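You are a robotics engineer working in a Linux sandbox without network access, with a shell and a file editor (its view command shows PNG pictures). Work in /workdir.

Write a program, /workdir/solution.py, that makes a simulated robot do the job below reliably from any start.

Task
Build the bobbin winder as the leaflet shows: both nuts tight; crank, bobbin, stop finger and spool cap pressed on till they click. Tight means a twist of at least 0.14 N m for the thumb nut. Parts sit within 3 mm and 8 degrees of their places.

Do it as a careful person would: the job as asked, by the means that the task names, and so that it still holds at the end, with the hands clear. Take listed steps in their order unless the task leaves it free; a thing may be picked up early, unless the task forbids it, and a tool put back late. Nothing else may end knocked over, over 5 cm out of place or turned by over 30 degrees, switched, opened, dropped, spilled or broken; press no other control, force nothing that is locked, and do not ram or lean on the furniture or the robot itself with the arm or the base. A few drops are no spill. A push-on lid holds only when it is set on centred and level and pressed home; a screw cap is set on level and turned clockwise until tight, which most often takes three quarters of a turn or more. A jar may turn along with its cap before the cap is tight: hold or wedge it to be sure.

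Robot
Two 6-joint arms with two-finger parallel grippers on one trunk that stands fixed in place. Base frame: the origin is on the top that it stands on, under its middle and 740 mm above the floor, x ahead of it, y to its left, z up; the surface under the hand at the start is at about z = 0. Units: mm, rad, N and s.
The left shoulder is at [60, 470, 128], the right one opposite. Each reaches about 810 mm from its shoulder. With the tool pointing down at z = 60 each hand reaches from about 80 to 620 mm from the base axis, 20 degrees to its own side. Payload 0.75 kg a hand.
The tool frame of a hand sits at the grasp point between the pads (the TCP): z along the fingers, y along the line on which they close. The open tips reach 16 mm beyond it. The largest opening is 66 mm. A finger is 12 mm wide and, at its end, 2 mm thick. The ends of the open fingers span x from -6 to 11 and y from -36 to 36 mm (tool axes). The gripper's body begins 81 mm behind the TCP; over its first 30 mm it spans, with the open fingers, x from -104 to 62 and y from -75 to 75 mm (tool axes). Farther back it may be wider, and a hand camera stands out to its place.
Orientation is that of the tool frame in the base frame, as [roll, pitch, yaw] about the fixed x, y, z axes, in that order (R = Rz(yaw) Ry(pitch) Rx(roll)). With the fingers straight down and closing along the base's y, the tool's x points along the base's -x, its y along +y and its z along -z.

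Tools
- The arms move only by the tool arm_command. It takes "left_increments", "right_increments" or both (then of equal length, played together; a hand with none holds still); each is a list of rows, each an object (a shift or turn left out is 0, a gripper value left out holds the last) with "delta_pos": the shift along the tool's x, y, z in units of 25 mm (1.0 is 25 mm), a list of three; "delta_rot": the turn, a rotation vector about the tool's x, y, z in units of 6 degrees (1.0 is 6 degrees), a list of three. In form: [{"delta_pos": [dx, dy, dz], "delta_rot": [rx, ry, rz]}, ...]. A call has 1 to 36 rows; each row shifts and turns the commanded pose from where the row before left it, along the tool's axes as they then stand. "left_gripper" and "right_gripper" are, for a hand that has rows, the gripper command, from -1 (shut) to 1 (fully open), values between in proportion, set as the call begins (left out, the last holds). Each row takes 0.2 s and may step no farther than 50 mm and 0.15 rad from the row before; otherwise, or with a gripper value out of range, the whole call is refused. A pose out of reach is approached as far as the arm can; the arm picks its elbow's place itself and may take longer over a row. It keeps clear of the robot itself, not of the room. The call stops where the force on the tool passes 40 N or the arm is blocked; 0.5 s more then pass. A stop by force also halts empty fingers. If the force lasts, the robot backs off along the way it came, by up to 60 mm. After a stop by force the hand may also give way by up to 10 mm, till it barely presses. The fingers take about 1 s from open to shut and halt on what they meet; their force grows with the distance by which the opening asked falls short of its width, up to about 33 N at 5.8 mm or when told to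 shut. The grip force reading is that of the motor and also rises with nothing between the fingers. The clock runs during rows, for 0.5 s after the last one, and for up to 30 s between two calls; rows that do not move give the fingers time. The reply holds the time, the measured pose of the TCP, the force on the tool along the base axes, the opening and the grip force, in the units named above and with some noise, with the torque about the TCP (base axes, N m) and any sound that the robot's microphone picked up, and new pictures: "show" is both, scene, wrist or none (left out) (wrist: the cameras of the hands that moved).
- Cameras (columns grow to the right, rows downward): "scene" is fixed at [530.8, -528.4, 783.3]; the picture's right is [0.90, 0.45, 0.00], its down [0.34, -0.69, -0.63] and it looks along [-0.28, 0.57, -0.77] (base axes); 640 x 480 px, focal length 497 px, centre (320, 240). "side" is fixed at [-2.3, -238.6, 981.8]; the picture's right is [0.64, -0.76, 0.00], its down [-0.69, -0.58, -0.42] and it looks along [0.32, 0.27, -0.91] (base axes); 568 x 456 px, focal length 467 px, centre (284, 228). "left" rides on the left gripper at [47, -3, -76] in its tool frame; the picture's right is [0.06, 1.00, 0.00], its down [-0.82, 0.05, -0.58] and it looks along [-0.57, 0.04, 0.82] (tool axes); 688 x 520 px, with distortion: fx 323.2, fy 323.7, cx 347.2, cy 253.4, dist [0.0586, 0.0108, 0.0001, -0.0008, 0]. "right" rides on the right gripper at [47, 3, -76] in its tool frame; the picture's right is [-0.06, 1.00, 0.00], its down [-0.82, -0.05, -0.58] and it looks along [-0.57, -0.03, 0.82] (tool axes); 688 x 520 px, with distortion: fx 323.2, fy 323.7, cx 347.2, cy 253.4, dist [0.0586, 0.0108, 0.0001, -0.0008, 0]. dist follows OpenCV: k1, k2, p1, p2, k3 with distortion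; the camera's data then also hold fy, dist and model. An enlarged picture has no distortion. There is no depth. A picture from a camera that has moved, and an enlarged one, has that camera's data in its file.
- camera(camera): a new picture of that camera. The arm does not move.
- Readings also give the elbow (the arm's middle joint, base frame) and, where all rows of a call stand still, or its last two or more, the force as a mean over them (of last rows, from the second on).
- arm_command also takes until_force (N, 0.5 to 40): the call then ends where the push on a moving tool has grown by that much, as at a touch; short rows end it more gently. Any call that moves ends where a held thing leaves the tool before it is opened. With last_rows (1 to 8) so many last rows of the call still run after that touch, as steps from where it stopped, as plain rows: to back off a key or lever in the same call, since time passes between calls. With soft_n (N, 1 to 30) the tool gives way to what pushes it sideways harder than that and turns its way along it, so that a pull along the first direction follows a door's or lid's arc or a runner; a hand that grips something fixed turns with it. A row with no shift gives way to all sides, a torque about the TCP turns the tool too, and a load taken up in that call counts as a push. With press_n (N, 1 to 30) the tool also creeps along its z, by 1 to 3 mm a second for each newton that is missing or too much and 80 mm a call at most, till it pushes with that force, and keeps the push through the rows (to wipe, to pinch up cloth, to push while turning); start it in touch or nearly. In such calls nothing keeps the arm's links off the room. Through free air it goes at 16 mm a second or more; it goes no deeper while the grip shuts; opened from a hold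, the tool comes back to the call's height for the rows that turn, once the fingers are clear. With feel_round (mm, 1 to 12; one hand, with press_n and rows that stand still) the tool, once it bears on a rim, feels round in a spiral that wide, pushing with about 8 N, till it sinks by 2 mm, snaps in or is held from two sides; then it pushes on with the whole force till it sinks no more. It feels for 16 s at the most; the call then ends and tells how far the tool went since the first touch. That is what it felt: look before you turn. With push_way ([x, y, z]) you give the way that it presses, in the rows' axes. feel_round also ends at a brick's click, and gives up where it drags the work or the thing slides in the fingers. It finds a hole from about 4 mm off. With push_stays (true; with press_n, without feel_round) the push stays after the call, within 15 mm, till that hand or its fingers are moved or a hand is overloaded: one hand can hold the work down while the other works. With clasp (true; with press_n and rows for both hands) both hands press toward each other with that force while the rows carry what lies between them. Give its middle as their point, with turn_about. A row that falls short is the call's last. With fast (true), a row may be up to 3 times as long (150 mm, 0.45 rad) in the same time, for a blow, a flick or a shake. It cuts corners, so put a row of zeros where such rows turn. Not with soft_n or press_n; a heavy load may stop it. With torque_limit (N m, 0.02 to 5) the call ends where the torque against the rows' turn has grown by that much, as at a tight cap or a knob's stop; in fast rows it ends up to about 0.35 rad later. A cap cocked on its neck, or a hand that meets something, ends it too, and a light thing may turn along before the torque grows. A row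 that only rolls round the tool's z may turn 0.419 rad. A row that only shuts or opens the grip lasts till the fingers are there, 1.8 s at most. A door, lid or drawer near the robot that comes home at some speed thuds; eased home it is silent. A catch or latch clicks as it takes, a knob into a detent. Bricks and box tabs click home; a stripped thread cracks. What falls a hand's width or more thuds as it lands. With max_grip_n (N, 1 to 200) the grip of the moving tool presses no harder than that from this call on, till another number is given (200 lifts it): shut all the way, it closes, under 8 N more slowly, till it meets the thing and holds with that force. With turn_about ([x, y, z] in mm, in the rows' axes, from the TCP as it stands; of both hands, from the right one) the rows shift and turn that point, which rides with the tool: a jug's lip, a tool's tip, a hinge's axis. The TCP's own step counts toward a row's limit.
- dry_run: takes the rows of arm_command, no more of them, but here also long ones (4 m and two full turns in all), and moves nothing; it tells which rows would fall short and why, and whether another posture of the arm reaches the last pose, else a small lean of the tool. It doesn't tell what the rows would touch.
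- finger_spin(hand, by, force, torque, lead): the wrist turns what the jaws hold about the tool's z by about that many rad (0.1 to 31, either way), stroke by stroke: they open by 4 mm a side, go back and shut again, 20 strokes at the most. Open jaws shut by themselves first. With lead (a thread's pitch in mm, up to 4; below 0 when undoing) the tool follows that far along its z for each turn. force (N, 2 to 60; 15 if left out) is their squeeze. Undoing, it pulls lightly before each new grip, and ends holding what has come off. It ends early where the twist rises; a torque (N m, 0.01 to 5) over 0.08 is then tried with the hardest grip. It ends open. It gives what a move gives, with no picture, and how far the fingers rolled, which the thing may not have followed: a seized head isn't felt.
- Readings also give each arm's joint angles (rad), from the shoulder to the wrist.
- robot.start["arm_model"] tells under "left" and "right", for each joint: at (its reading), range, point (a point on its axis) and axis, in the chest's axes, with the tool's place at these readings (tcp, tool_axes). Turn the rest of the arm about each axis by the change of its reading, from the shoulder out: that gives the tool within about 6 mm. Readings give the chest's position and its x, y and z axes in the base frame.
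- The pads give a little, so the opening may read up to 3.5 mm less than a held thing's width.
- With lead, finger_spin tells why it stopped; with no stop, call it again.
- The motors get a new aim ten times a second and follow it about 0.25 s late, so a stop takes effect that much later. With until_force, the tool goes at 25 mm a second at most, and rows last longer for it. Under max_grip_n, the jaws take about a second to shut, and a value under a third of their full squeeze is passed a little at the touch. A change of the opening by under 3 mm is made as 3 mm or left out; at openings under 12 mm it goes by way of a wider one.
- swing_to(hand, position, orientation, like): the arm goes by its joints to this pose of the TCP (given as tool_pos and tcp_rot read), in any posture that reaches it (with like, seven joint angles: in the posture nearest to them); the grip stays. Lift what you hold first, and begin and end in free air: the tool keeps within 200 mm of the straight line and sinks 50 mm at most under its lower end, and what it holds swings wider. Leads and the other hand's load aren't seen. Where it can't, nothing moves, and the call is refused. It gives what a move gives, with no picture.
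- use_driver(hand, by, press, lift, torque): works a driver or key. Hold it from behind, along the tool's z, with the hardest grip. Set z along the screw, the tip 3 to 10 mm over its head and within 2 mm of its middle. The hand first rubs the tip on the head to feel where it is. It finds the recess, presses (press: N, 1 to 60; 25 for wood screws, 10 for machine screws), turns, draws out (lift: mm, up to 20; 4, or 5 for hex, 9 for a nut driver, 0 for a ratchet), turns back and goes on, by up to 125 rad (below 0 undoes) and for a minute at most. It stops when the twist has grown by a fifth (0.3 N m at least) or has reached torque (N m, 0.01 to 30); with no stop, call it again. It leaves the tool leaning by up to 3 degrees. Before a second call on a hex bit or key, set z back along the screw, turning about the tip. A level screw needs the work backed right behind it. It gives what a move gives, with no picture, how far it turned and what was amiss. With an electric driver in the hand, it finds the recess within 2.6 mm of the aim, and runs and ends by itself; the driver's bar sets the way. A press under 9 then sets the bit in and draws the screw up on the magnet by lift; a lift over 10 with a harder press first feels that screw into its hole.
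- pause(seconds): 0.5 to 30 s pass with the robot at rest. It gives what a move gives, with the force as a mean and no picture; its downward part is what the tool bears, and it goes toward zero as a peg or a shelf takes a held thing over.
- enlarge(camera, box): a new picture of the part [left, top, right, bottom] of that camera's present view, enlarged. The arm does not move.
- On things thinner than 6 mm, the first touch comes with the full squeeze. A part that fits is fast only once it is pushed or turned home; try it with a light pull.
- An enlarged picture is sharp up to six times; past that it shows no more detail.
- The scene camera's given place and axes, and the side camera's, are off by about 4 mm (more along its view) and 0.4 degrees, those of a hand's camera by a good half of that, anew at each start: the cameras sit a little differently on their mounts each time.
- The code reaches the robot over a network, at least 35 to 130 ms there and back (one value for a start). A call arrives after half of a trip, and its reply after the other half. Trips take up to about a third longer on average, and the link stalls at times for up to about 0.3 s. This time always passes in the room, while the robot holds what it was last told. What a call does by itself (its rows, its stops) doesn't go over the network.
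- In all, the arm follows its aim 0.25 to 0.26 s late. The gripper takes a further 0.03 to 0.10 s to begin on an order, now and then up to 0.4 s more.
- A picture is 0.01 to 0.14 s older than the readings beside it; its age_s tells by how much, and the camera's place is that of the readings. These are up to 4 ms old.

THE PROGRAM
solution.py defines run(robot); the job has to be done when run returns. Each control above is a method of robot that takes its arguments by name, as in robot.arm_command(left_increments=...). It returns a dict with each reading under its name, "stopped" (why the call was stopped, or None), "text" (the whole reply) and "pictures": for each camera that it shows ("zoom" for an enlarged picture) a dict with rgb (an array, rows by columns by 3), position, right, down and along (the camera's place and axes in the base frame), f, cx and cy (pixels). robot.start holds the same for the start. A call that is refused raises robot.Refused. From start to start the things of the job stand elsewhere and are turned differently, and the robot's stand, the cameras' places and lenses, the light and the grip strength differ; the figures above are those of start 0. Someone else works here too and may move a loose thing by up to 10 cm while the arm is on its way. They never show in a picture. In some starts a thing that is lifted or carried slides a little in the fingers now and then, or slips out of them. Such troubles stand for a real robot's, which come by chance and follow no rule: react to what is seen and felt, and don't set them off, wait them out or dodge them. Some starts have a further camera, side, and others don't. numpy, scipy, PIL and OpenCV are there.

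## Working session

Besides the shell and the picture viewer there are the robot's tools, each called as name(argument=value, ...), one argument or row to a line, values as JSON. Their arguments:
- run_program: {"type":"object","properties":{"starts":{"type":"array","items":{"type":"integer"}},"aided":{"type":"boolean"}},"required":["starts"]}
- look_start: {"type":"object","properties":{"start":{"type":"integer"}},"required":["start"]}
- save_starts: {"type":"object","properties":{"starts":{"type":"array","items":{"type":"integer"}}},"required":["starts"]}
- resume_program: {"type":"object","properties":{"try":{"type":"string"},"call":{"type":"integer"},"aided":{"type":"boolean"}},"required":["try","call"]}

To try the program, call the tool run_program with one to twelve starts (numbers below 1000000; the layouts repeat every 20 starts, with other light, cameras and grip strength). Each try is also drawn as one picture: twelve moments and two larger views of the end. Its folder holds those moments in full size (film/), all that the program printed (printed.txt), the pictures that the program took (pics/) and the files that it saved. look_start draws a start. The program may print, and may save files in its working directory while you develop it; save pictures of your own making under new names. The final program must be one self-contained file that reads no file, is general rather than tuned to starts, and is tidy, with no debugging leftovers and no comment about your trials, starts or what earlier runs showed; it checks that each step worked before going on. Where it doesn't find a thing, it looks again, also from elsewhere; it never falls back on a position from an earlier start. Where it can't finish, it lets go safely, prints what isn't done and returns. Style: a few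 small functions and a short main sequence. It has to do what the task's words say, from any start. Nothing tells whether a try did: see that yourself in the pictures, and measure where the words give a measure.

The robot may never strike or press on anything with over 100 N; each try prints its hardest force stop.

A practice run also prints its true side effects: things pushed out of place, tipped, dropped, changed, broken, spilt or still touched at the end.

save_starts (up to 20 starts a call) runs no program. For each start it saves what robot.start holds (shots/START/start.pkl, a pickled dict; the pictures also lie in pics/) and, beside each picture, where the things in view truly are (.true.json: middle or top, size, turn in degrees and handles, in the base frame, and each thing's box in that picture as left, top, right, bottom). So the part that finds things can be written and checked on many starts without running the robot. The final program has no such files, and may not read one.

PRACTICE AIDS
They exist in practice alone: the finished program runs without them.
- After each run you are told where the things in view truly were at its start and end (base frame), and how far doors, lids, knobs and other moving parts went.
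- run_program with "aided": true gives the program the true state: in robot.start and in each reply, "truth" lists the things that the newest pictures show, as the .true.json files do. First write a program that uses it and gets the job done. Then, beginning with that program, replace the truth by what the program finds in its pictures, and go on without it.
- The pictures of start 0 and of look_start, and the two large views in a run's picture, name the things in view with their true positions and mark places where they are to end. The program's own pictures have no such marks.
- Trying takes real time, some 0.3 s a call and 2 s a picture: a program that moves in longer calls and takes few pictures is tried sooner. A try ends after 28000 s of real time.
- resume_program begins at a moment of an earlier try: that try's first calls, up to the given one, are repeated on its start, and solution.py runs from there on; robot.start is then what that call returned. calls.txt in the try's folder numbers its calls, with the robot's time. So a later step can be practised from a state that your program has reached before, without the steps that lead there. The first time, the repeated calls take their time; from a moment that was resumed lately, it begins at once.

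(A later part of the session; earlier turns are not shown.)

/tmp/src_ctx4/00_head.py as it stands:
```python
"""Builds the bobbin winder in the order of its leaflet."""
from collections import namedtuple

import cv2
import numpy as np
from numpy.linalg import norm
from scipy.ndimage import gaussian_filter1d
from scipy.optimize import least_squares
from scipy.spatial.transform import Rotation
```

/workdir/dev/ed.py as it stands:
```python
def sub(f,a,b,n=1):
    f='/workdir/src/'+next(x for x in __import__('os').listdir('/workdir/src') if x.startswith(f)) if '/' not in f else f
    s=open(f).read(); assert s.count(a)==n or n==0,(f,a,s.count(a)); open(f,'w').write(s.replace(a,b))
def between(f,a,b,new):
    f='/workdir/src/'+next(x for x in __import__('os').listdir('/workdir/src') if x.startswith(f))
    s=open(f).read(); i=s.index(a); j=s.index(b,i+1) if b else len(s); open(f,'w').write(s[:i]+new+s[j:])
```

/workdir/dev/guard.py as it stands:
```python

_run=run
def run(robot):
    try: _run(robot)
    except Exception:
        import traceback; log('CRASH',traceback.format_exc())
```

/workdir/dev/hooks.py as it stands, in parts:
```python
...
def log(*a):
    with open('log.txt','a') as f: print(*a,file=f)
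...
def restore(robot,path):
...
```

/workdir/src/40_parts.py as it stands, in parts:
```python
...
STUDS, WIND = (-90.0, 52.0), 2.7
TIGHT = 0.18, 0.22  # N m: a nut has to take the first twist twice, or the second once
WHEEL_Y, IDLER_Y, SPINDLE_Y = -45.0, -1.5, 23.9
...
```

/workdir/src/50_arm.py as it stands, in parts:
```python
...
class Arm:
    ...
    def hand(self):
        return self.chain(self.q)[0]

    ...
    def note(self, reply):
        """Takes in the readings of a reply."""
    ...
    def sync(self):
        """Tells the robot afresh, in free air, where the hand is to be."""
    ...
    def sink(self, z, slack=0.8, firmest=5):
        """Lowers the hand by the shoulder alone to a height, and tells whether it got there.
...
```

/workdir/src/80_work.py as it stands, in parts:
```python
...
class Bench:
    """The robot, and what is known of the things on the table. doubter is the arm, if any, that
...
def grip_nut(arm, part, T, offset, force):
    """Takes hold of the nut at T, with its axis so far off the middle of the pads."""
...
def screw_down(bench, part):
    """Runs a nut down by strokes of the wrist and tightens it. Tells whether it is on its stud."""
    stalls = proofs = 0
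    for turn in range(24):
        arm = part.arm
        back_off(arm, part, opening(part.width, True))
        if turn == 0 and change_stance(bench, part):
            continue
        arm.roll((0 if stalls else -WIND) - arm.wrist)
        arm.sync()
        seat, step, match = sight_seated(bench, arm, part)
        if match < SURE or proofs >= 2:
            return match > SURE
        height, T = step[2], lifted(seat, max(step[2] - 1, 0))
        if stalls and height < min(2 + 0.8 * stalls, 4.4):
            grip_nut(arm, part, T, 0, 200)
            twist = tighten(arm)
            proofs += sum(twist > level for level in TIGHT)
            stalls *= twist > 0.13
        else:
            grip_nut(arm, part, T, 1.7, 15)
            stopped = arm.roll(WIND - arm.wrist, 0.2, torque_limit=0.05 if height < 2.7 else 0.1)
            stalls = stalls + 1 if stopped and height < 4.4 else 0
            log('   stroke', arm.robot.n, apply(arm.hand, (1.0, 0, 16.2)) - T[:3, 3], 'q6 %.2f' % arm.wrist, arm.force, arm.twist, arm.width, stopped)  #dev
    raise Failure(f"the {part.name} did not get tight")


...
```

View /tmp/v.png

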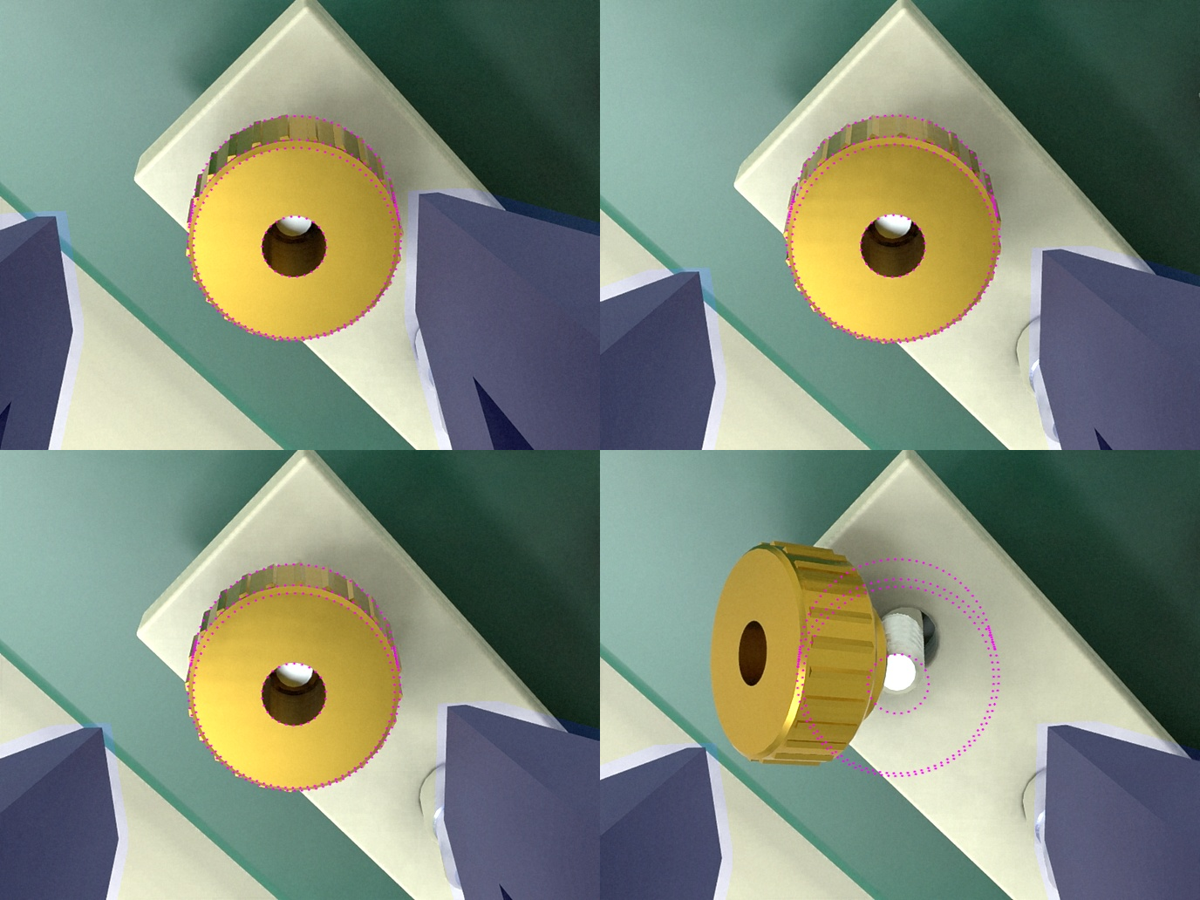

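```bash
cd /workdir && cat dev/m_none.py | head -40; grep -n "def resumed" -A25 dev/*.py | head -60; ls runs/061_start146/*.pkl; grep CHECKP runs/061_start146/log.txt | head -8;  grep CHECKP runs/069_start158/log.txt
```

```text
dev/hooks.py:57:def resumed(robot):
dev/hooks.py-58-    log('START',time.strftime('%X'))
dev/hooks.py-59-    path=open('/workdir/dev/resume.txt').read().strip()
dev/hooks.py-60-    return restore(robot,path) if path and robot.start['clock']>0 else None
--
dev/m_lost.py:3:def resumed(robot):
dev/m_lost.py-4-    log('START',time.strftime('%X'),os.getcwd())
dev/m_lost.py-5-    d,k,cp,n=open('/workdir/dev/lost.txt').read().split(); k=int(k)
dev/m_lost.py-6-    b=restore(robot,f'/workdir/runs/{d}/cp_{cp}.pkl'); robot.n=int(n); b.case=k
dev/m_lost.py-7-    for a in b.arms: a.note(robot.start); a.aim=a.read
dev/m_lost.py-8-    return b
dev/m_lost.py-9-def build(bench):
dev/m_lost.py-10-    part=bench.parts[bench.case]; arm=next(a for a in bench.arms if not a.parked)
dev/m_lost.py-11-    for q in bench.parts:
dev/m_lost.py-12-        if q.T is not None and q.T[0,3]>800: q.fitted=False
dev/m_lost.py-13-    arm.sync(); part.touched=True; part.rest=None; part.setbacks=1; tips=arm.tips
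dev/m_lost.py-14-    arm.grip(40); arm.rise(40); part.lose(tips)
dev/m_lost.py-15-    build_in(bench,part); log('RECOVERED',part.name)
dev/m_lost.py-16-Bench.__init__=lambda s,robot: None
runs/061_start146/cp_0.pkl
runs/061_start146/cp_1.pkl
runs/061_start146/cp_10.pkl
runs/061_start146/cp_11.pkl
runs/061_start146/cp_12.pkl
runs/061_start146/cp_13.pkl
runs/061_start146/cp_14.pkl
runs/061_start146/cp_2.pkl
runs/061_start146/cp_3.pkl
runs/061_start146/cp_4.pkl
runs/061_start146/cp_5.pkl
runs/061_start146/cp_6.pkl
runs/061_start146/cp_7.pkl
runs/061_start146/cp_8.pkl
runs/061_start146/cp_9.pkl
runs/061_start146/cp_found.pkl
CHECKPOINT found 84 clock 151.1 03:04:57 cpu 47
CHECKPOINT 0 118 clock 196.5 03:05:51 cpu 51
CHECKPOINT 1 150 clock 239.5 03:06:37 cpu 55
CHECKPOINT 2 198 clock 300.0 03:07:41 cpu 61
CHECKPOINT 3 252 clock 372.8 03:08:57 cpu 67
CHECKPOINT 4 287 clock 422.6 03:09:39 cpu 72
CHECKPOINT 5 460 clock 700.1 03:15:11 cpu 89
CHECKPOINT 6 729 clock 1121.8 03:23:55 cpu 114
CHECKPOINT found 88 clock 140.2 10:20:39 cpu 35
CHECKPOINT 0 121 clock 184.5 10:21:15 cpu 39
CHECKPOINT 1 153 clock 226.9 10:21:45 cpu 42
CHECKPOINT 2 190 clock 275.0 10:22:22 cpu 46
CHECKPOINT 3 221 clock 318.9 10:22:53 cpu 50
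CHECKPOINT 4 265 clock 375.5 10:23:45 cpu 53
CHECKPOINT 5 455 clock 669.3 10:28:48 cpu 65
```

```bash
cd /workdir && python3 - <<'E'
exec(open('dev/ed.py').read())
sub('80','''            grip_nut(arm, part, T, 1.7, 15)
''','''            grip_nut(arm, part, T, 1.7, 15)
            if height > UNCAUGHT:
                arm.sink(arm.hand[2, 3] - 2.5, firmest=1.5)
''')
sub('40','''TIGHT = 0.18''','''UNCAUGHT = 7.6  # a nut that stands higher over its seat has to be pushed into the thread
TIGHT = 0.18''')
E
cat > dev/m_nut.py <<'E'
def resumed(robot):
    log('START',time.strftime('%X'),os.getcwd())
    d,cp,n=open('/workdir/dev/lost.txt').read().split()
    b=restore(robot,f'/workdir/runs/{d}/cp_{cp}.pkl'); robot.n=int(n)
    for a in b.arms: a.note(robot.start); a.aim=a.read
    return b
def build(bench):
    part=next(p for p in bench.parts if not p.fitted); arm=next(a for a in bench.arms if not a.parked)
    part.arm=arm; arm.sync()
    log('RESULT',screw_down(bench,part)); part.arm=None
Bench.__init__=lambda s,robot: None
E
cat dev/build.py | head -40; echo "069_start158 5 511" > dev/lost.txt; python3 dev/build.py dev/m_nut.py; sed -n 505,514p runs/069_start158/calls.txt | cut -c1-150
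```

```text
"""python3 dev/build.py [devmain.py ...]: concatenates src (+ hooks + dev mains) into solution.py; lines ending in #dev are dropped from the final build"""
import glob,sys,re
s=''.join(open(f).read() for f in sorted(glob.glob('/workdir/src/*.py')))
if sys.argv[1:]: s+='\n'+open('/workdir/dev/hooks.py').read()+''.join('\n'+open(f).read() for f in sys.argv[1:])+open('/workdir/dev/guard.py').read()
else: s=re.sub(r'.*#dev\n','',s)
compile(s,'solution.py','exec'); open('/workdir/solution.py','w').write(s); print(len(s.split('\n')),'lines')
2154 lines
505 743.3 s arm_command
506 745.2 s arm_command
507 748.6 s arm_command
508 749.4 s swing_to
509 750.1 s arm_command
510 750.2 s enlarge
511 750.8 s enlarge
512 752.0 s arm_command
513 753.5 s arm_command
514 755.3 s arm_command
```

resume_program(
  try="069_start158",
  call=511,
)

```text
start 158: the program ran to its end; ended at 753 s after 2 calls; force stops 0; side effects: none; picture: runs/070_start158/film.png
truly, at the start (base frame, mm): drive wheel middle [312.0, -199.0, 24.0], turned 116.0 degrees; idler hub middle [87.0, 213.0, 7.0], turned 146.0 degrees; rubber tyre middle [220.0, 285.0, 5.0], turned 114.0 degrees; spindle middle [457.0, 310.0, 23.0], turned -71.0 degrees; bridge plate middle [318.0, -29.0, 16.0], turned -93.0 degrees; spool pin middle [337.0, 102.0, 49.0], turned -99.0 degrees; felt pad middle [353.0, 204.0, 20.0], turned -99.0 degrees; thread spool middle [223.0, 410.0, 26.0], turned 107.0 degrees; thread guide middle [345.0, 153.0, 32.0], turned -99.0 degrees; thumb nut middle [216.0, -354.0, 7.0], turned -35.0 degrees; thumb nut middle [398.0, -192.0, 7.0], turned -36.0 degrees; crank middle [155.0, -222.0, 8.0], turned 125.0 degrees; bobbin middle [508.0, 280.0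, 6.0], turned 28.0 degrees; stop finger middle [403.0, -19.0, 6.0], turned 121.0 degrees; spool cap middle [446.0, -291.0, 6.0], turned 110.0 degrees; pin rest middle [345.0, 153.0, 13.0], turned -99.0 degrees
truly, at the end (base frame, mm): drive wheel middle [204.0, -69.0, 42.0], turned 146.0 degrees; idler hub middle [204.0, -26.0, 25.0], turned 145.0 degrees; rubber tyre middle [205.0, -26.0, 26.0], turned 68.0 degrees; spindle middle [205.0, 0.0, 41.0], turned -131.0 degrees; bridge plate middle [205.0, -44.0, 38.0], turned -91.0 degrees; spool pin middle [337.0, 102.0, 49.0], turned -99.0 degrees; felt pad middle [353.0, 204.0, 20.0], turned -99.0 degrees; thread spool middle [223.0, 410.0, 26.0], turned 107.0 degrees; thread guide middle [345.0, 153.0, 32.0], turned -99.0 degrees; thumb nut middle [204.0, -114.0, 48.0], turned -2.0 degrees; thumb nut middle [205.0, 28.0, 54.0], turned -124.0 degrees; crank middle [155.0, -222.0, 8.0], turned 125.0 degrees; bobbin middle [508.0, 280.0, 6.0], turned 28.0 degrees; stop finger middle [403.0, -19.0, 6.0], turned 121.0 degrees; spool cap middle [446.0, -291.0, 6.0], turned 110.0 degrees; winder base middle [218.0, -24.0, 29.0], turned -90.0 degrees
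```

```bash
cd /workdir && cat runs/070_start158/log.txt runs/070_start158/printed.txt; cat dev/guard.py; sed -n 1,60p dev/hooks.py | grep -n "def restore" -A14
```

```text
START 11:03:45 /workdir/runs/070_start158
CRASH Traceback (most recent call last):
  File "solution.py", line 2151, in run
    try: _run(robot)
         ~~~~^^^^^^^
  File "solution.py", line 2069, in run
    attempt(build, bench)
    ~~~~~~~^^^^^^^^^^^^^^
  File "solution.py", line 2060, in attempt
    step(bench, *arguments)
    ~~~~^^^^^^^^^^^^^^^^^^^
  File "solution.py", line 2146, in build
    log('RESULT',screw_down(bench,part)); part.arm=None
                 ~~~~~~~~~~^^^^^^^^^^^^
  File "solution.py", line 1875, in screw_down
    if turn == 0 and change_stance(bench, part):
                     ~~~~~~~~~~~~~^^^^^^^^^^^^^
  File "solution.py", line 1929, in change_stance
    room, seat = Room(bench, part), bench.base @ part.seat
                 ~~~~^^^^^^^^^^^^^
  File "solution.py", line 1125, in __init__
    self.points = hand_cloud(opening(part.hold.width, part.hold.cramped))
                                     ^^^^^^^^^^^^^^^
AttributeError: 'NoneType' object has no attribute 'width'


_run=run
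def run(robot):
    try: _run(robot)
    except Exception:
        import traceback; log('CRASH',traceback.format_exc())
37:def restore(robot,path):
38-    class U(pickle.Unpickler):
39-        def find_class(s,m,n): return globals()[n] if m=='devmod' else super().find_class(m,n)
40-    b,n=U(open(path,'rb')).load(); r=robot; r.n=n
41-    for o in(b,*b.arms): o.robot=r
42-    for p,new in zip(b.parts,kit()): p.__dict__.update({k:v for k,v in new.__dict__.items() if k not in('T','fitted','moves','rest','last','arm','held','free','hold','setbacks','plan','touched','floor','misses') or not hasattr(p,k)})
43-    for x,sh in zip(b.rests,(PLATE_REST,PIN_REST)): x.shape=sh
44-    for a in b.arms: a.spin=np.sign(a.axes[5]@a.tool[:3,2]); a.adrift=False
45-    return b
46-def save(name,view,rowsets): cv2.imwrite(f'{name}.jpg',overlay(view,rowsets))
47-def rec(tag,name,view,T,**k):
48-    d=dict(view.__dict__); d['rgb']=cv2.imencode('.png',np.clip(d['rgb']*.8,0,255).astype(np.uint8))[1]; d['blind']=np.packbits(d['blind']); d['grains']={}
49-    pickle.dump((tag,name,d,T,k),open('rec.pkl','ab'))
50-def truth_pose(t):
51-    c=np.array(t['centre']); T=upright(c[0],c[1],t['foot_top_z'][0],np.radians(t['yaw']))
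```

```bash
cd /workdir && sed -i 's/part.arm=arm; arm.sync()/part.arm=arm; part.hold=bench.parts[5].hold; arm.sync()/' dev/m_nut.py && python3 dev/build.py dev/m_nut.py
```

```text
2154 lines
```

resume_program(
  try="069_start158",
  call=511,
)

```text
start 158: the program ran to its end; ended at 1025 s after 172 calls; force stops 0; side effects: none; picture: runs/071_start158/film.png
truly, at the start (base frame, mm): drive wheel middle [312.0, -199.0, 24.0], turned 116.0 degrees; idler hub middle [87.0, 213.0, 7.0], turned 146.0 degrees; rubber tyre middle [220.0, 285.0, 5.0], turned 114.0 degrees; spindle middle [457.0, 310.0, 23.0], turned -71.0 degrees; bridge plate middle [318.0, -29.0, 16.0], turned -93.0 degrees; spool pin middle [337.0, 102.0, 49.0], turned -99.0 degrees; felt pad middle [353.0, 204.0, 20.0], turned -99.0 degrees; thread spool middle [223.0, 410.0, 26.0], turned 107.0 degrees; thread guide middle [345.0, 153.0, 32.0], turned -99.0 degrees; thumb nut middle [216.0, -354.0, 7.0], turned -35.0 degrees; thumb nut middle [398.0, -192.0, 7.0], turned -36.0 degrees; crank middle [155.0, -222.0, 8.0], turned 125.0 degrees; bobbin middle [508.0, 280.0, 6.0], turned 28.0 degrees; stop finger middle [403.0, -19.0, 6.0], turned 121.0 degrees; spool cap middle [446.0, -291.0, 6.0], turned 110.0 degrees; pin rest middle [345.0, 153.0, 13.0], turned -99.0 degrees
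truly, at the end (base frame, mm): drive wheel middle [202.0, -76.0, 42.0], turned 148.0 degrees; rubber tyre middle [201.0, -33.0, 26.0], turned 69.0 degrees; bridge plate middle [202.0, -50.0, 38.0], turned -89.0 degrees; spool pin middle [337.0, 102.0, 49.0], turned -99.0 degrees; felt pad middle [353.0, 204.0, 20.0], turned -99.0 degrees; thread spool middle [223.0, 410.0, 26.0], turned 107.0 degrees; thread guide middle [345.0, 153.0, 32.0], turned -99.0 degrees; thumb nut middle [203.0, -121.0, 48.0], turned 0.0 degrees; thumb nut middle [200.0, 21.0, 48.0], turned -133.0 degrees; crank middle [155.0, -222.0, 8.0], turned 125.0 degrees; bobbin middle [508.0, 280.0, 6.0], turned 28.0 degrees; stop finger middle [403.0, -19.0, 6.0], turned 121.0 degrees; spool cap middle [446.0, -291.0, 6.0], turned 110.0 degrees; pin rest middle [345.0, 153.0, 13.0], turned -99.0 degrees; thread cone middle [600.0, 475.0, 57.0], turned -20.0 degrees; thread cone middle [625.0, 550.0, 57.0], turned -90.0 degrees
Not fitted: thumb nut, bobbin, crank, stop finger, thread guide, spool pin, felt pad, thread spool, spool cap
```

```bash
cd /workdir && grep -v "^  base\|dry" runs/071_start158/log.txt | sed 's/  */ /g' | cut -c1-120
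```

```text
START 11:04:18 /workdir/runs/071_start158
 stance 0.4 best 0.0 left
 inspect 518 [ 0.26 1.07 8.05 -0.73 -0.79 0. ] score 0.83 share 0.85
 stroke 528 [ 0.54 -0.55 2.07] q6 2.69 [ 1. -1.2 11.1] 0.06 20.7 False
 inspect 535 [ 0.08 1.02 7.23 -0.54 -0.58 0. ] score 0.79 share 0.85
 stroke 543 [0.01 0.22 5.85] q6 2.69 [ 1.8 0.8 -0.2] 0.03 20.7 False
 inspect 550 [ 0.07 1.06 6.58 -0.47 -0.63 0. ] score 0.78 share 0.84
 stroke 560 [-0.07 -0.35 4.88] q6 2.69 [1.8 5.4 8.2] 0.12 20.7 False
 inspect 567 [ 0.01 1.12 5.66 -0.49 -0.61 0. ] score 0.79 share 0.84
 stroke 576 [0.35 1. 7.04] q6 2.69 [2.2 3.7 1.3] 0.04 20.7 False
 inspect 583 [ 0.03 1.09 4.92 -0.38 -0.53 0. ] score 0.79 share 0.84
 stroke 593 [0.22 0.07 6.15] q6 2.69 [ 0.6 -0.1 0.6] 0.03 20.7 False
 inspect 600 [ 0.06 1.03 3.95 -0.54 -0.68 -0. ] score 0.78 share 0.84
 stroke 614 [-0.02 0.58 7.26] q6 2.69 [ 1.6 2.8 -1.7] 0.02 20.7 False
 inspect 621 [ 0.01 0.83 3.11 -0.21 -0.6 -0. ] score 0.81 share 0.84
 stroke 631 [-0.27 -0.58 5.5 ] q6 2.69 [0.9 2.5 0.9] 0.06 20.7 False
 inspect 638 [ 0.06 1.18 2.36 -0.3 -0.4 0. ] score 0.78 share 0.83
 call 648 arm_command | clock: 982.8 / right joints allow a turn about the tool's z of: [4.712, -1.222] / stopped in row
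 stroke 648 [-2.2 2.28 5.07] q6 -1.70 [-0.3 1. 1.6] -0.11 20.7 True
 inspect 655 [-0.69 -0.53 1.65 -0.17 -0.32 -0. ] score 0.85 share 0.84
 tighten 670 [0.07, 0.11, 0.16, 0.24, 0.27, 0.27] 20.7
 inspect 678 [-0.89 -0.42 1.27 0.01 0.09 0. ] score 0.85 share 0.86
RESULT True
END 1024.7
```

```bash
cd /workdir && cat src/00_head.py src/55_bench.py src/70_plan.py | grep -v '#dev$'
```

```text
"""Builds the bobbin winder in the order of its leaflet."""
from collections import namedtuple
from itertools import islice, product

import cv2
import numpy as np
from numpy.linalg import norm
from scipy.ndimage import gaussian_filter1d
from scipy.optimize import least_squares
from scipy.spatial.transform import Rotation


# ------------------------------------------------------------------ keeping clear of things

FIXTURES = [Solid([(51, 0), (51, 48), (47, 48), (47, 65), (34, 65), (34, 85)]), block(0, 0, 28, 28, 0, 105),
            *(Solid([(28, 0), (28, z + 20)], 24 - 0.3 * z) for z in range(100, 520, 20)),
            *(Solid([(108, 0), (108, 22), (72, 22), (72, 90), (45, 90), (45, 500)], 60, y)
              for y in (470, -470))]
LEAFLET = [block(89 + z / 4, 0, 89 - z / 4, 212, 0, z + 14) for z in range(0, 266, 14)]
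# Layers of the gripper's body: back, front, half width, place along the tool, points across.
BODY = [(42, 68, 14, -64, 4), (-28, 40, 75, -78, 12), (-28, 40, 75, -108, 3), (-110, -28, 26, -95, 10),
        (-110, 38, 26, -138, 3), (-38, 38, 38, -180, 2), (-38, 38, 38, -230, 2)]
# Loose parts may have been moved, so the hands travel higher than the tallest of them.
STRAYS = [([block(250, 0, 400, 700, 0, 52)], np.eye(4))]
CELL, GRID_FROM, GRID_SIZE = 2, np.array([-300, -800]), (600, 800)


def hand_cloud(width):
    """Points on the fingers and on the underside of the gripper's body."""
    z = np.r_[16:-22:-3, -22:-81:-8]
    far, near, inner, outer = (np.interp(-z, (-16, 22, 48), ends) for ends in
                               ((-2, -16, -30), (8, 16, 33), (0, 4, 5), (3, 19, 26)))
    finger = np.vstack([np.c_[x, y + width / 2, z] for x in np.linspace(far, near, 4) for y in (inner, outer)])
    body = [(x, y, z) for back, front, half, z, count in BODY
            for x in np.linspace(back, front, count) for y in np.linspace(-half, half, 2 * count)]
    return np.vstack([finger, finger * (1, -1, 1), body])


class Relief:
    """How high things stand on the table, each widened by a margin, which may be negative."""

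    def __init__(self, things, margin):
        patches = []
        for shape, T in things:
            for solid in shape:
                for span in zip(solid.profile, solid.profile[1:]):
                    points = apply(T, cloud([solid._replace(profile=span)], 4 + 30 * (solid.hx > 30)))
                    cells = ((points[:, 1::-1] - GRID_FROM[::-1]) / CELL).round().astype(np.int32)
                    patches.append((points[:, 2].max(), cv2.convexHull(cells)))
        grid = np.zeros(GRID_SIZE, np.float32)
        for top, hull in sorted(patches, key=lambda patch: patch[0]):
            cv2.fillConvexPoly(grid, hull, float(top))
        disc = cv2.getStructuringElement(cv2.MORPH_ELLIPSE, (2 * int(abs(margin) / CELL) + 1,) * 2)
        self.grid = (cv2.erode if margin < 0 else cv2.dilate)(grid, disc)

    def depth(self, points):
        """How far the points would have to rise to be clear."""
        cells = np.clip(((points[:, :2] - GRID_FROM) / CELL).round(), 0, np.subtract(GRID_SIZE, 1))
        return (self.grid[tuple(cells.astype(int).T)] - points[:, 2]).max()


def within_reach(arm, T):
    """T, shifted toward or away from the shoulder where the arm could not get there."""
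    wrist = apply(T, (0, 0, -200)) - arm.shoulder
    out = norm(wrist[:2])
    limits = min(0.95 * wrist[2], 260), np.sqrt(max(598 ** 2 - wrist[2] ** 2, 0))
    return pose(np.r_[wrist[:2] * (np.clip(out, *limits) / out - 1), 0]) @ T


def route(arm, stops, relief, points, headroom):
    """Poses along straight lines through the stops, raised over what stands in the way."""
    path = [arm.q]
    for T in stops:
        path += arm.line(path[-1], T, 12)
    poses = [arm.chain(q)[0] for q in path]
    level = np.array([T[2, 3] for T in poses])
    need = level + [max(relief.depth(apply(T, points)) + headroom, 0) for T in poses]
    need = np.where(need > level, need, 0)
    need = np.maximum(level, np.maximum(need, np.maximum(np.r_[need[1:], 0], np.r_[0, need[:-1]])))
    need = np.minimum(np.maximum.accumulate(need), np.maximum.accumulate(need[::-1])[::-1])
    return path, [pose((0, 0, rise)) @ T for T, rise in zip(poses, need - level)], need.max()


def best_route(arm, T, things, points):
    """The lowest route to T, straight or by the middle of the arm's side, with all the margin it can have."""
    vias = [pose((250, 230 * arm.sign, 76), turn[:3, :3]) for turn in (arm.hand, T)]
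    vias = [via for via in vias if arm.posture(via) is not None]
    for margin in (12, 6, 0):
        relief = Relief(things, margin)
        ways = [route(arm, [T], relief, points, 14)]
        if ways[0][2] > max(T[2, 3], arm.hand[2, 3], 190) + 10:
            ways += [route(arm, [via, T], relief, points, 14) for via in vias]
        seeds, poses, top = min(ways, key=lambda way: way[2])
        if top < max(T[2, 3] + 50, arm.hand[2, 3] + 50, 300):
            return seeds, poses
    raise Trouble("no way there")


def travel(arm, T, things, load=np.zeros((0, 3)), **options):
    """Takes the hand to T, over or round the things. load holds points in the hand's frame."""
    seeds, poses = best_route(arm, T, things + STRAYS, np.vstack([hand_cloud(arm.width), load]))
    poses = [arm.hand] + [within_reach(arm, raised) for raised in poses] + [T]
    seeds = [seeds[0]] + seeds + [seeds[-1]]
    steps = [gap(b, a) for a, b in zip(poses, poses[1:])]
    clock = np.r_[0, np.cumsum([max(norm(s[:3]) / 25, norm(s[3:]) / 0.12, 1e-6) for s in steps])]
    path = []
    for tick in np.linspace(0, clock[-1], int(clock[-1]) + 2)[1:]:
        k = min(np.searchsorted(clock, tick), len(steps)) - 1
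        share = (tick - clock[k]) / (clock[k + 1] - clock[k])
        path.append(arm.solve(nudged(poses[k], share * steps[k]), seeds[k]))
    arm.follow(path, **options)

# ------------------------------------------------------------------ choosing arm, grasp and goal

# The grasp is the hand's pose in the part's frame. The goal is the part's pose: in the base's
# frame if it is the seat, else at a free place on the table.
Plan = namedtuple("Plan", "arm grasp goal seated")
# A hold pinches the part at a point where it is that wide. A cramped one opens the fingers less,
# goes less deep and may brush the neighbours.
Hold = namedtuple("Hold", "point width yaws cramped", defaults=[False])
SHIFTS = [(PLATE, [(x, 0, 0) for x in (-35, 35, -65, 65)]), (PIN, [(0, 0, z) for z in (-22, 18, -44)]),
          (GUIDE, [(0, 0, -18)])]
ALL_WAYS = np.arange(24) * np.pi / 12
RAISING = -0.75, 0.75  # the leans with which a part can be both taken lying and put upright


def opening(width, cramped=False):
    return width + (6 if cramped else 11)


def holds(part):
    """The ways in which the fingers can pinch a part as it now lies, the best first."""
    yaws = part.yaws or ALL_WAYS
    if askew(part.T) and (part.lying or not part.yaws):
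        yaws = np.add(ALONG, np.arctan2(part.T[2, 1], part.T[2, 0]))
    usual = [Hold((0, 0, part.pinch), part.width, yaws)]
    if part.lying and not askew(part.T) and not part.yaws:
        radius, z = max(part.shape[0].profile, key=lambda point: point[0])
        usual = [Hold((0, 0, z + 1.5), 2 * radius, yaws)]
    if part.shape is STOP:
        usual = [*usual, Hold((8.35, 0, part.pinch), 30.7, ACROSS)][part.lying:]
    if part.shape is CRANK and part.lying:
        usual = [Hold((33.1, 0, 19), 14.2, ACROSS)]
    shifts = [(0, 0, 0), *next((shifts for shape, shifts in SHIFTS if shape is part.shape), [])]
    return usual + [hold._replace(point=np.add(hold.point, shift), cramped=True) for hold in usual for shift in shifts]


def grasps(part, leans):
    """Grasps that lean so far from the part's axis, none deeper than what it lies on allows."""
    found, floor = [], 0 if part.rest else part.lowest(part.T)
    depth = 1.5 if part.hold.cramped else 3 if part.lying else 5
    for grasp in (hand_at(part.hold.point, yaw, lean) for lean in leans for yaw in part.hold.yaws):
        hand = part.T @ grasp
        space = (apply(hand, FINGER[:2])[:, 2].min() - floor - 0.3) / max(-hand[2, 2], 0.3)
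        found.append(grasp @ pose((1.0 * (part.shape is NUT), 0, min(depth, space))))
    return found


def cheapest(options):
    """The pair of cost and option with the least cost; the option is None if none is possible."""
    cost, option = min(options, key=lambda pair: pair[0], default=(np.inf, None))
    return cost, option if cost < np.inf else None


class Room:
    """Tells how easily an arm can have its hand at a pose on a part. After setbacks it judges
    with some caprice, so that other ways get their turn."""

    def __init__(self, bench, part):
        self.reliefs = [Relief(bench.things(part), margin) for margin in (0, 4, 10)]
        self.points = hand_cloud(opening(part.hold.width, part.hold.cramped))
        self.overlap = 8 if part.hold.cramped else 2
        self.caprice, self.dice = min(0.6 * part.setbacks, 2.4), np.random.default_rng(part.setbacks)

    def cost(self, arm, T, rise=45, bend=0.5):
        """The hand has to rise from T, and the elbow should then still be bent so far."""
        depths = [relief.depth(apply(T, self.points)) - self.overlap for relief in self.reliefs]
        q = arm.posture(T) if depths[0] < 0 else None
        above = None if q is None else arm.posture(lifted(T, rise))
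        if above is None:
            return np.inf
        strain = np.maximum([0.8 - q[2], bend - above[2], -0.4 - q[1]], 0) @ (3, 15, 3)
        crowding = 3 * (depths[1] > 0) + 0.7 * (depths[2] > 0)
        return 0.1 * abs(q[5]) + abs(q[3]) + strain + crowding + self.caprice * self.dice.random()

    def takes(self, arm, T, grasps):
        """The costs and grasps with which the arm can take a part at T, the easiest first."""
        options = sorted(((self.cost(arm, T @ grasp), grasp) for grasp in grasps), key=lambda pair: pair[0])
        return ((cost, grasp) for cost, grasp in options if cost < np.inf and arm.admits(T @ grasp))

    def take(self, arm, T, grasps):
        return next(self.takes(arm, T, grasps), (np.inf, None))

    def put(self, arm, grasp, goals, *needs):
        return cheapest((self.cost(arm, goal @ grasp, *needs), goal) for goal in goals)


def direct_plan(bench, part, room):
    """The best way to take a part straight to its seat, and its cost."""
    best = np.inf, None
    yaws = ALONG if part.shape is GUIDE and part.setbacks else [0] if part.yaws else ALL_WAYS
    seats = [bench.base @ part.seat @ upright(0, 0, 0, yaw) for yaw in yaws]
    for lean in RAISING if part.lying else [0] if part.shape is NUT else [0, -0.15, 0.15, -0.3, 0.3]:
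        for arm in bench.arms if best[0] > 8 * abs(lean) + 0.5 else []:
            for cost, grasp in islice(room.takes(arm, part.T, grasps(part, [lean])), 2 if part.yaws else 1):
                more, goal = room.put(arm, grasp, seats, part.lead + 30, 0.95 if part.shape is NUT else 0.68)
                if goal is not None:
                    plan = Plan(arm, grasp, inv(bench.base) @ goal, True)
                    best = cheapest([best, (cost + more + 8 * abs(lean), plan)])
    return best


def free_places(bench, part, arm):
    """Clear places on the table in easy reach of an arm; first those that suit the arm nearest
    to the part's seat as well."""
    seat = (bench.base @ part.seat)[:3, 3]
    nearest = min((other.shoulder for other in bench.arms), key=lambda point: norm(point - seat))
    relief = Relief(bench.things(part), min(norm(part.points[:, :2], axis=1).max(), 45) + 20)

    def handy(place, shoulder):
        return 260 < norm((place - shoulder)[:2]) < 550

    def detour(place):
        return norm(place - part.T[:3, 3]) + norm(place - seat) + 0.7 * norm(place - nearest)

    places = [np.array([x, y, 0.0]) for x in range(60, 440, 20) for y in range(-400, 401, 20)]
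    places = [place for place in places if relief.depth(place[None]) <= 0 and handy(place, arm.shoulder)]
    return sorted(places, key=lambda place: (not handy(place, nearest), detour(place)))


def standing_plan(bench, part, arm, grasp, room, limit, attitude, then=None):
    """A way, cheaper than the limit, to put the part on a free place in this attitude, and if
    asked so that one of these grasps can take it then."""
    stand = part.grounded(attitude)
    stand = lifted(stand, max(-apply(stand @ grasp, FINGER[:2])[:, 2].min(), 0))
    for place in free_places(bench, part, arm)[:180:3]:
        goals = [pose(place, yaw * UP) @ stand for yaw in ALL_WAYS[::2]]
        goals = [goal for goal in goals if room.reliefs[2].depth(apply(goal, part.points)) < 1]
        if then:
            goals = [goal for goal in goals if room.take(arm, goal, then)[0] < 0.4 * limit]
        cost, goal = room.put(arm, grasp, goals)
        if cost < limit:
            return Plan(arm, grasp, goal, False)
    return None


def raising(part):
    """The leans with which a part that lies on its side can be taken for standing it up."""
    return np.multiply(RAISING, max((tilt_of(part.T) - 0.82) / RAISING[1], 1))


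def tipped(T, grasp, turn):
    """T, turned so far between the pads as to bring the hand more upright."""
    ways = [T @ pose(turn=side * turn * grasp[:3, 1]) for side in (1, -1)]
    return min(ways, key=lambda way: (way @ grasp)[2, 2])


def next_stage(part, grasp):
    """The attitude in which a grasp leaves the part, and the grasps that it is then ready for.
    A part that cannot be brought quite upright is let go tilted, and rights itself."""
    lean = np.pi - tilt_of(grasp)
    if not part.lying or askew(part.T) and lean < raising(part)[1] + 0.01:
        return tipped(np.eye(4), grasp, max(lean - RAISING[1], 0)), None
    if askew(part.T):
        return part.T, grasps(part, raising(part))
    return tipped(part.T, grasp, np.pi - tilt_of(list(attitudes(part))[1].attitude)), None


def staged_plan(bench, part, room):
    """A way to stand the part on a better place, to lay it down ready for raising, or to turn it
    from its head onto its side."""
    if not part.lying:
        groups = [{-lean, lean} for lean in (0, 0.08, 0.15, 0.3, 0.45, 0.6, 0.75)]
    elif askew(part.T):
        groups = [raising(part)] * part.stands_alone + [(-1.57, 1.57), (-1.25, 1.25, -1.9, 1.9)]
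    else:
        groups = [np.add(RAISING, np.pi)]
    for limit, leans, arm in product((2.5, 6), groups, bench.arms):
        cost, grasp = room.take(arm, part.T, grasps(part, leans))
        plan = cost < limit and standing_plan(bench, part, arm, grasp, room, limit, *next_stage(part, grasp))
        if plan:
            return plan
    return None


def choose_plan(bench, part):
    """Straight to the seat where that is easy, else by way of a free place."""
    depth = bench.ground(part).depth(apply(part.T, part.points))
    if not part.rest and abs(depth) < 6:
        part.T = lifted(part.T, depth)
    for rank, hold in enumerate(holds(part)):
        part.hold = hold
        room = Room(bench, part)
        indirect = rank or part.lying and part.stands_alone
        cost, plan = (np.inf, None) if indirect else direct_plan(bench, part, room)
        if plan is None or cost > 4 and not (part.rest or part.lying or part.moves):
            plan = staged_plan(bench, part, room) or plan
        if plan:
            return plan
    raise Trouble(f"the {part.name} is out of reach")
```

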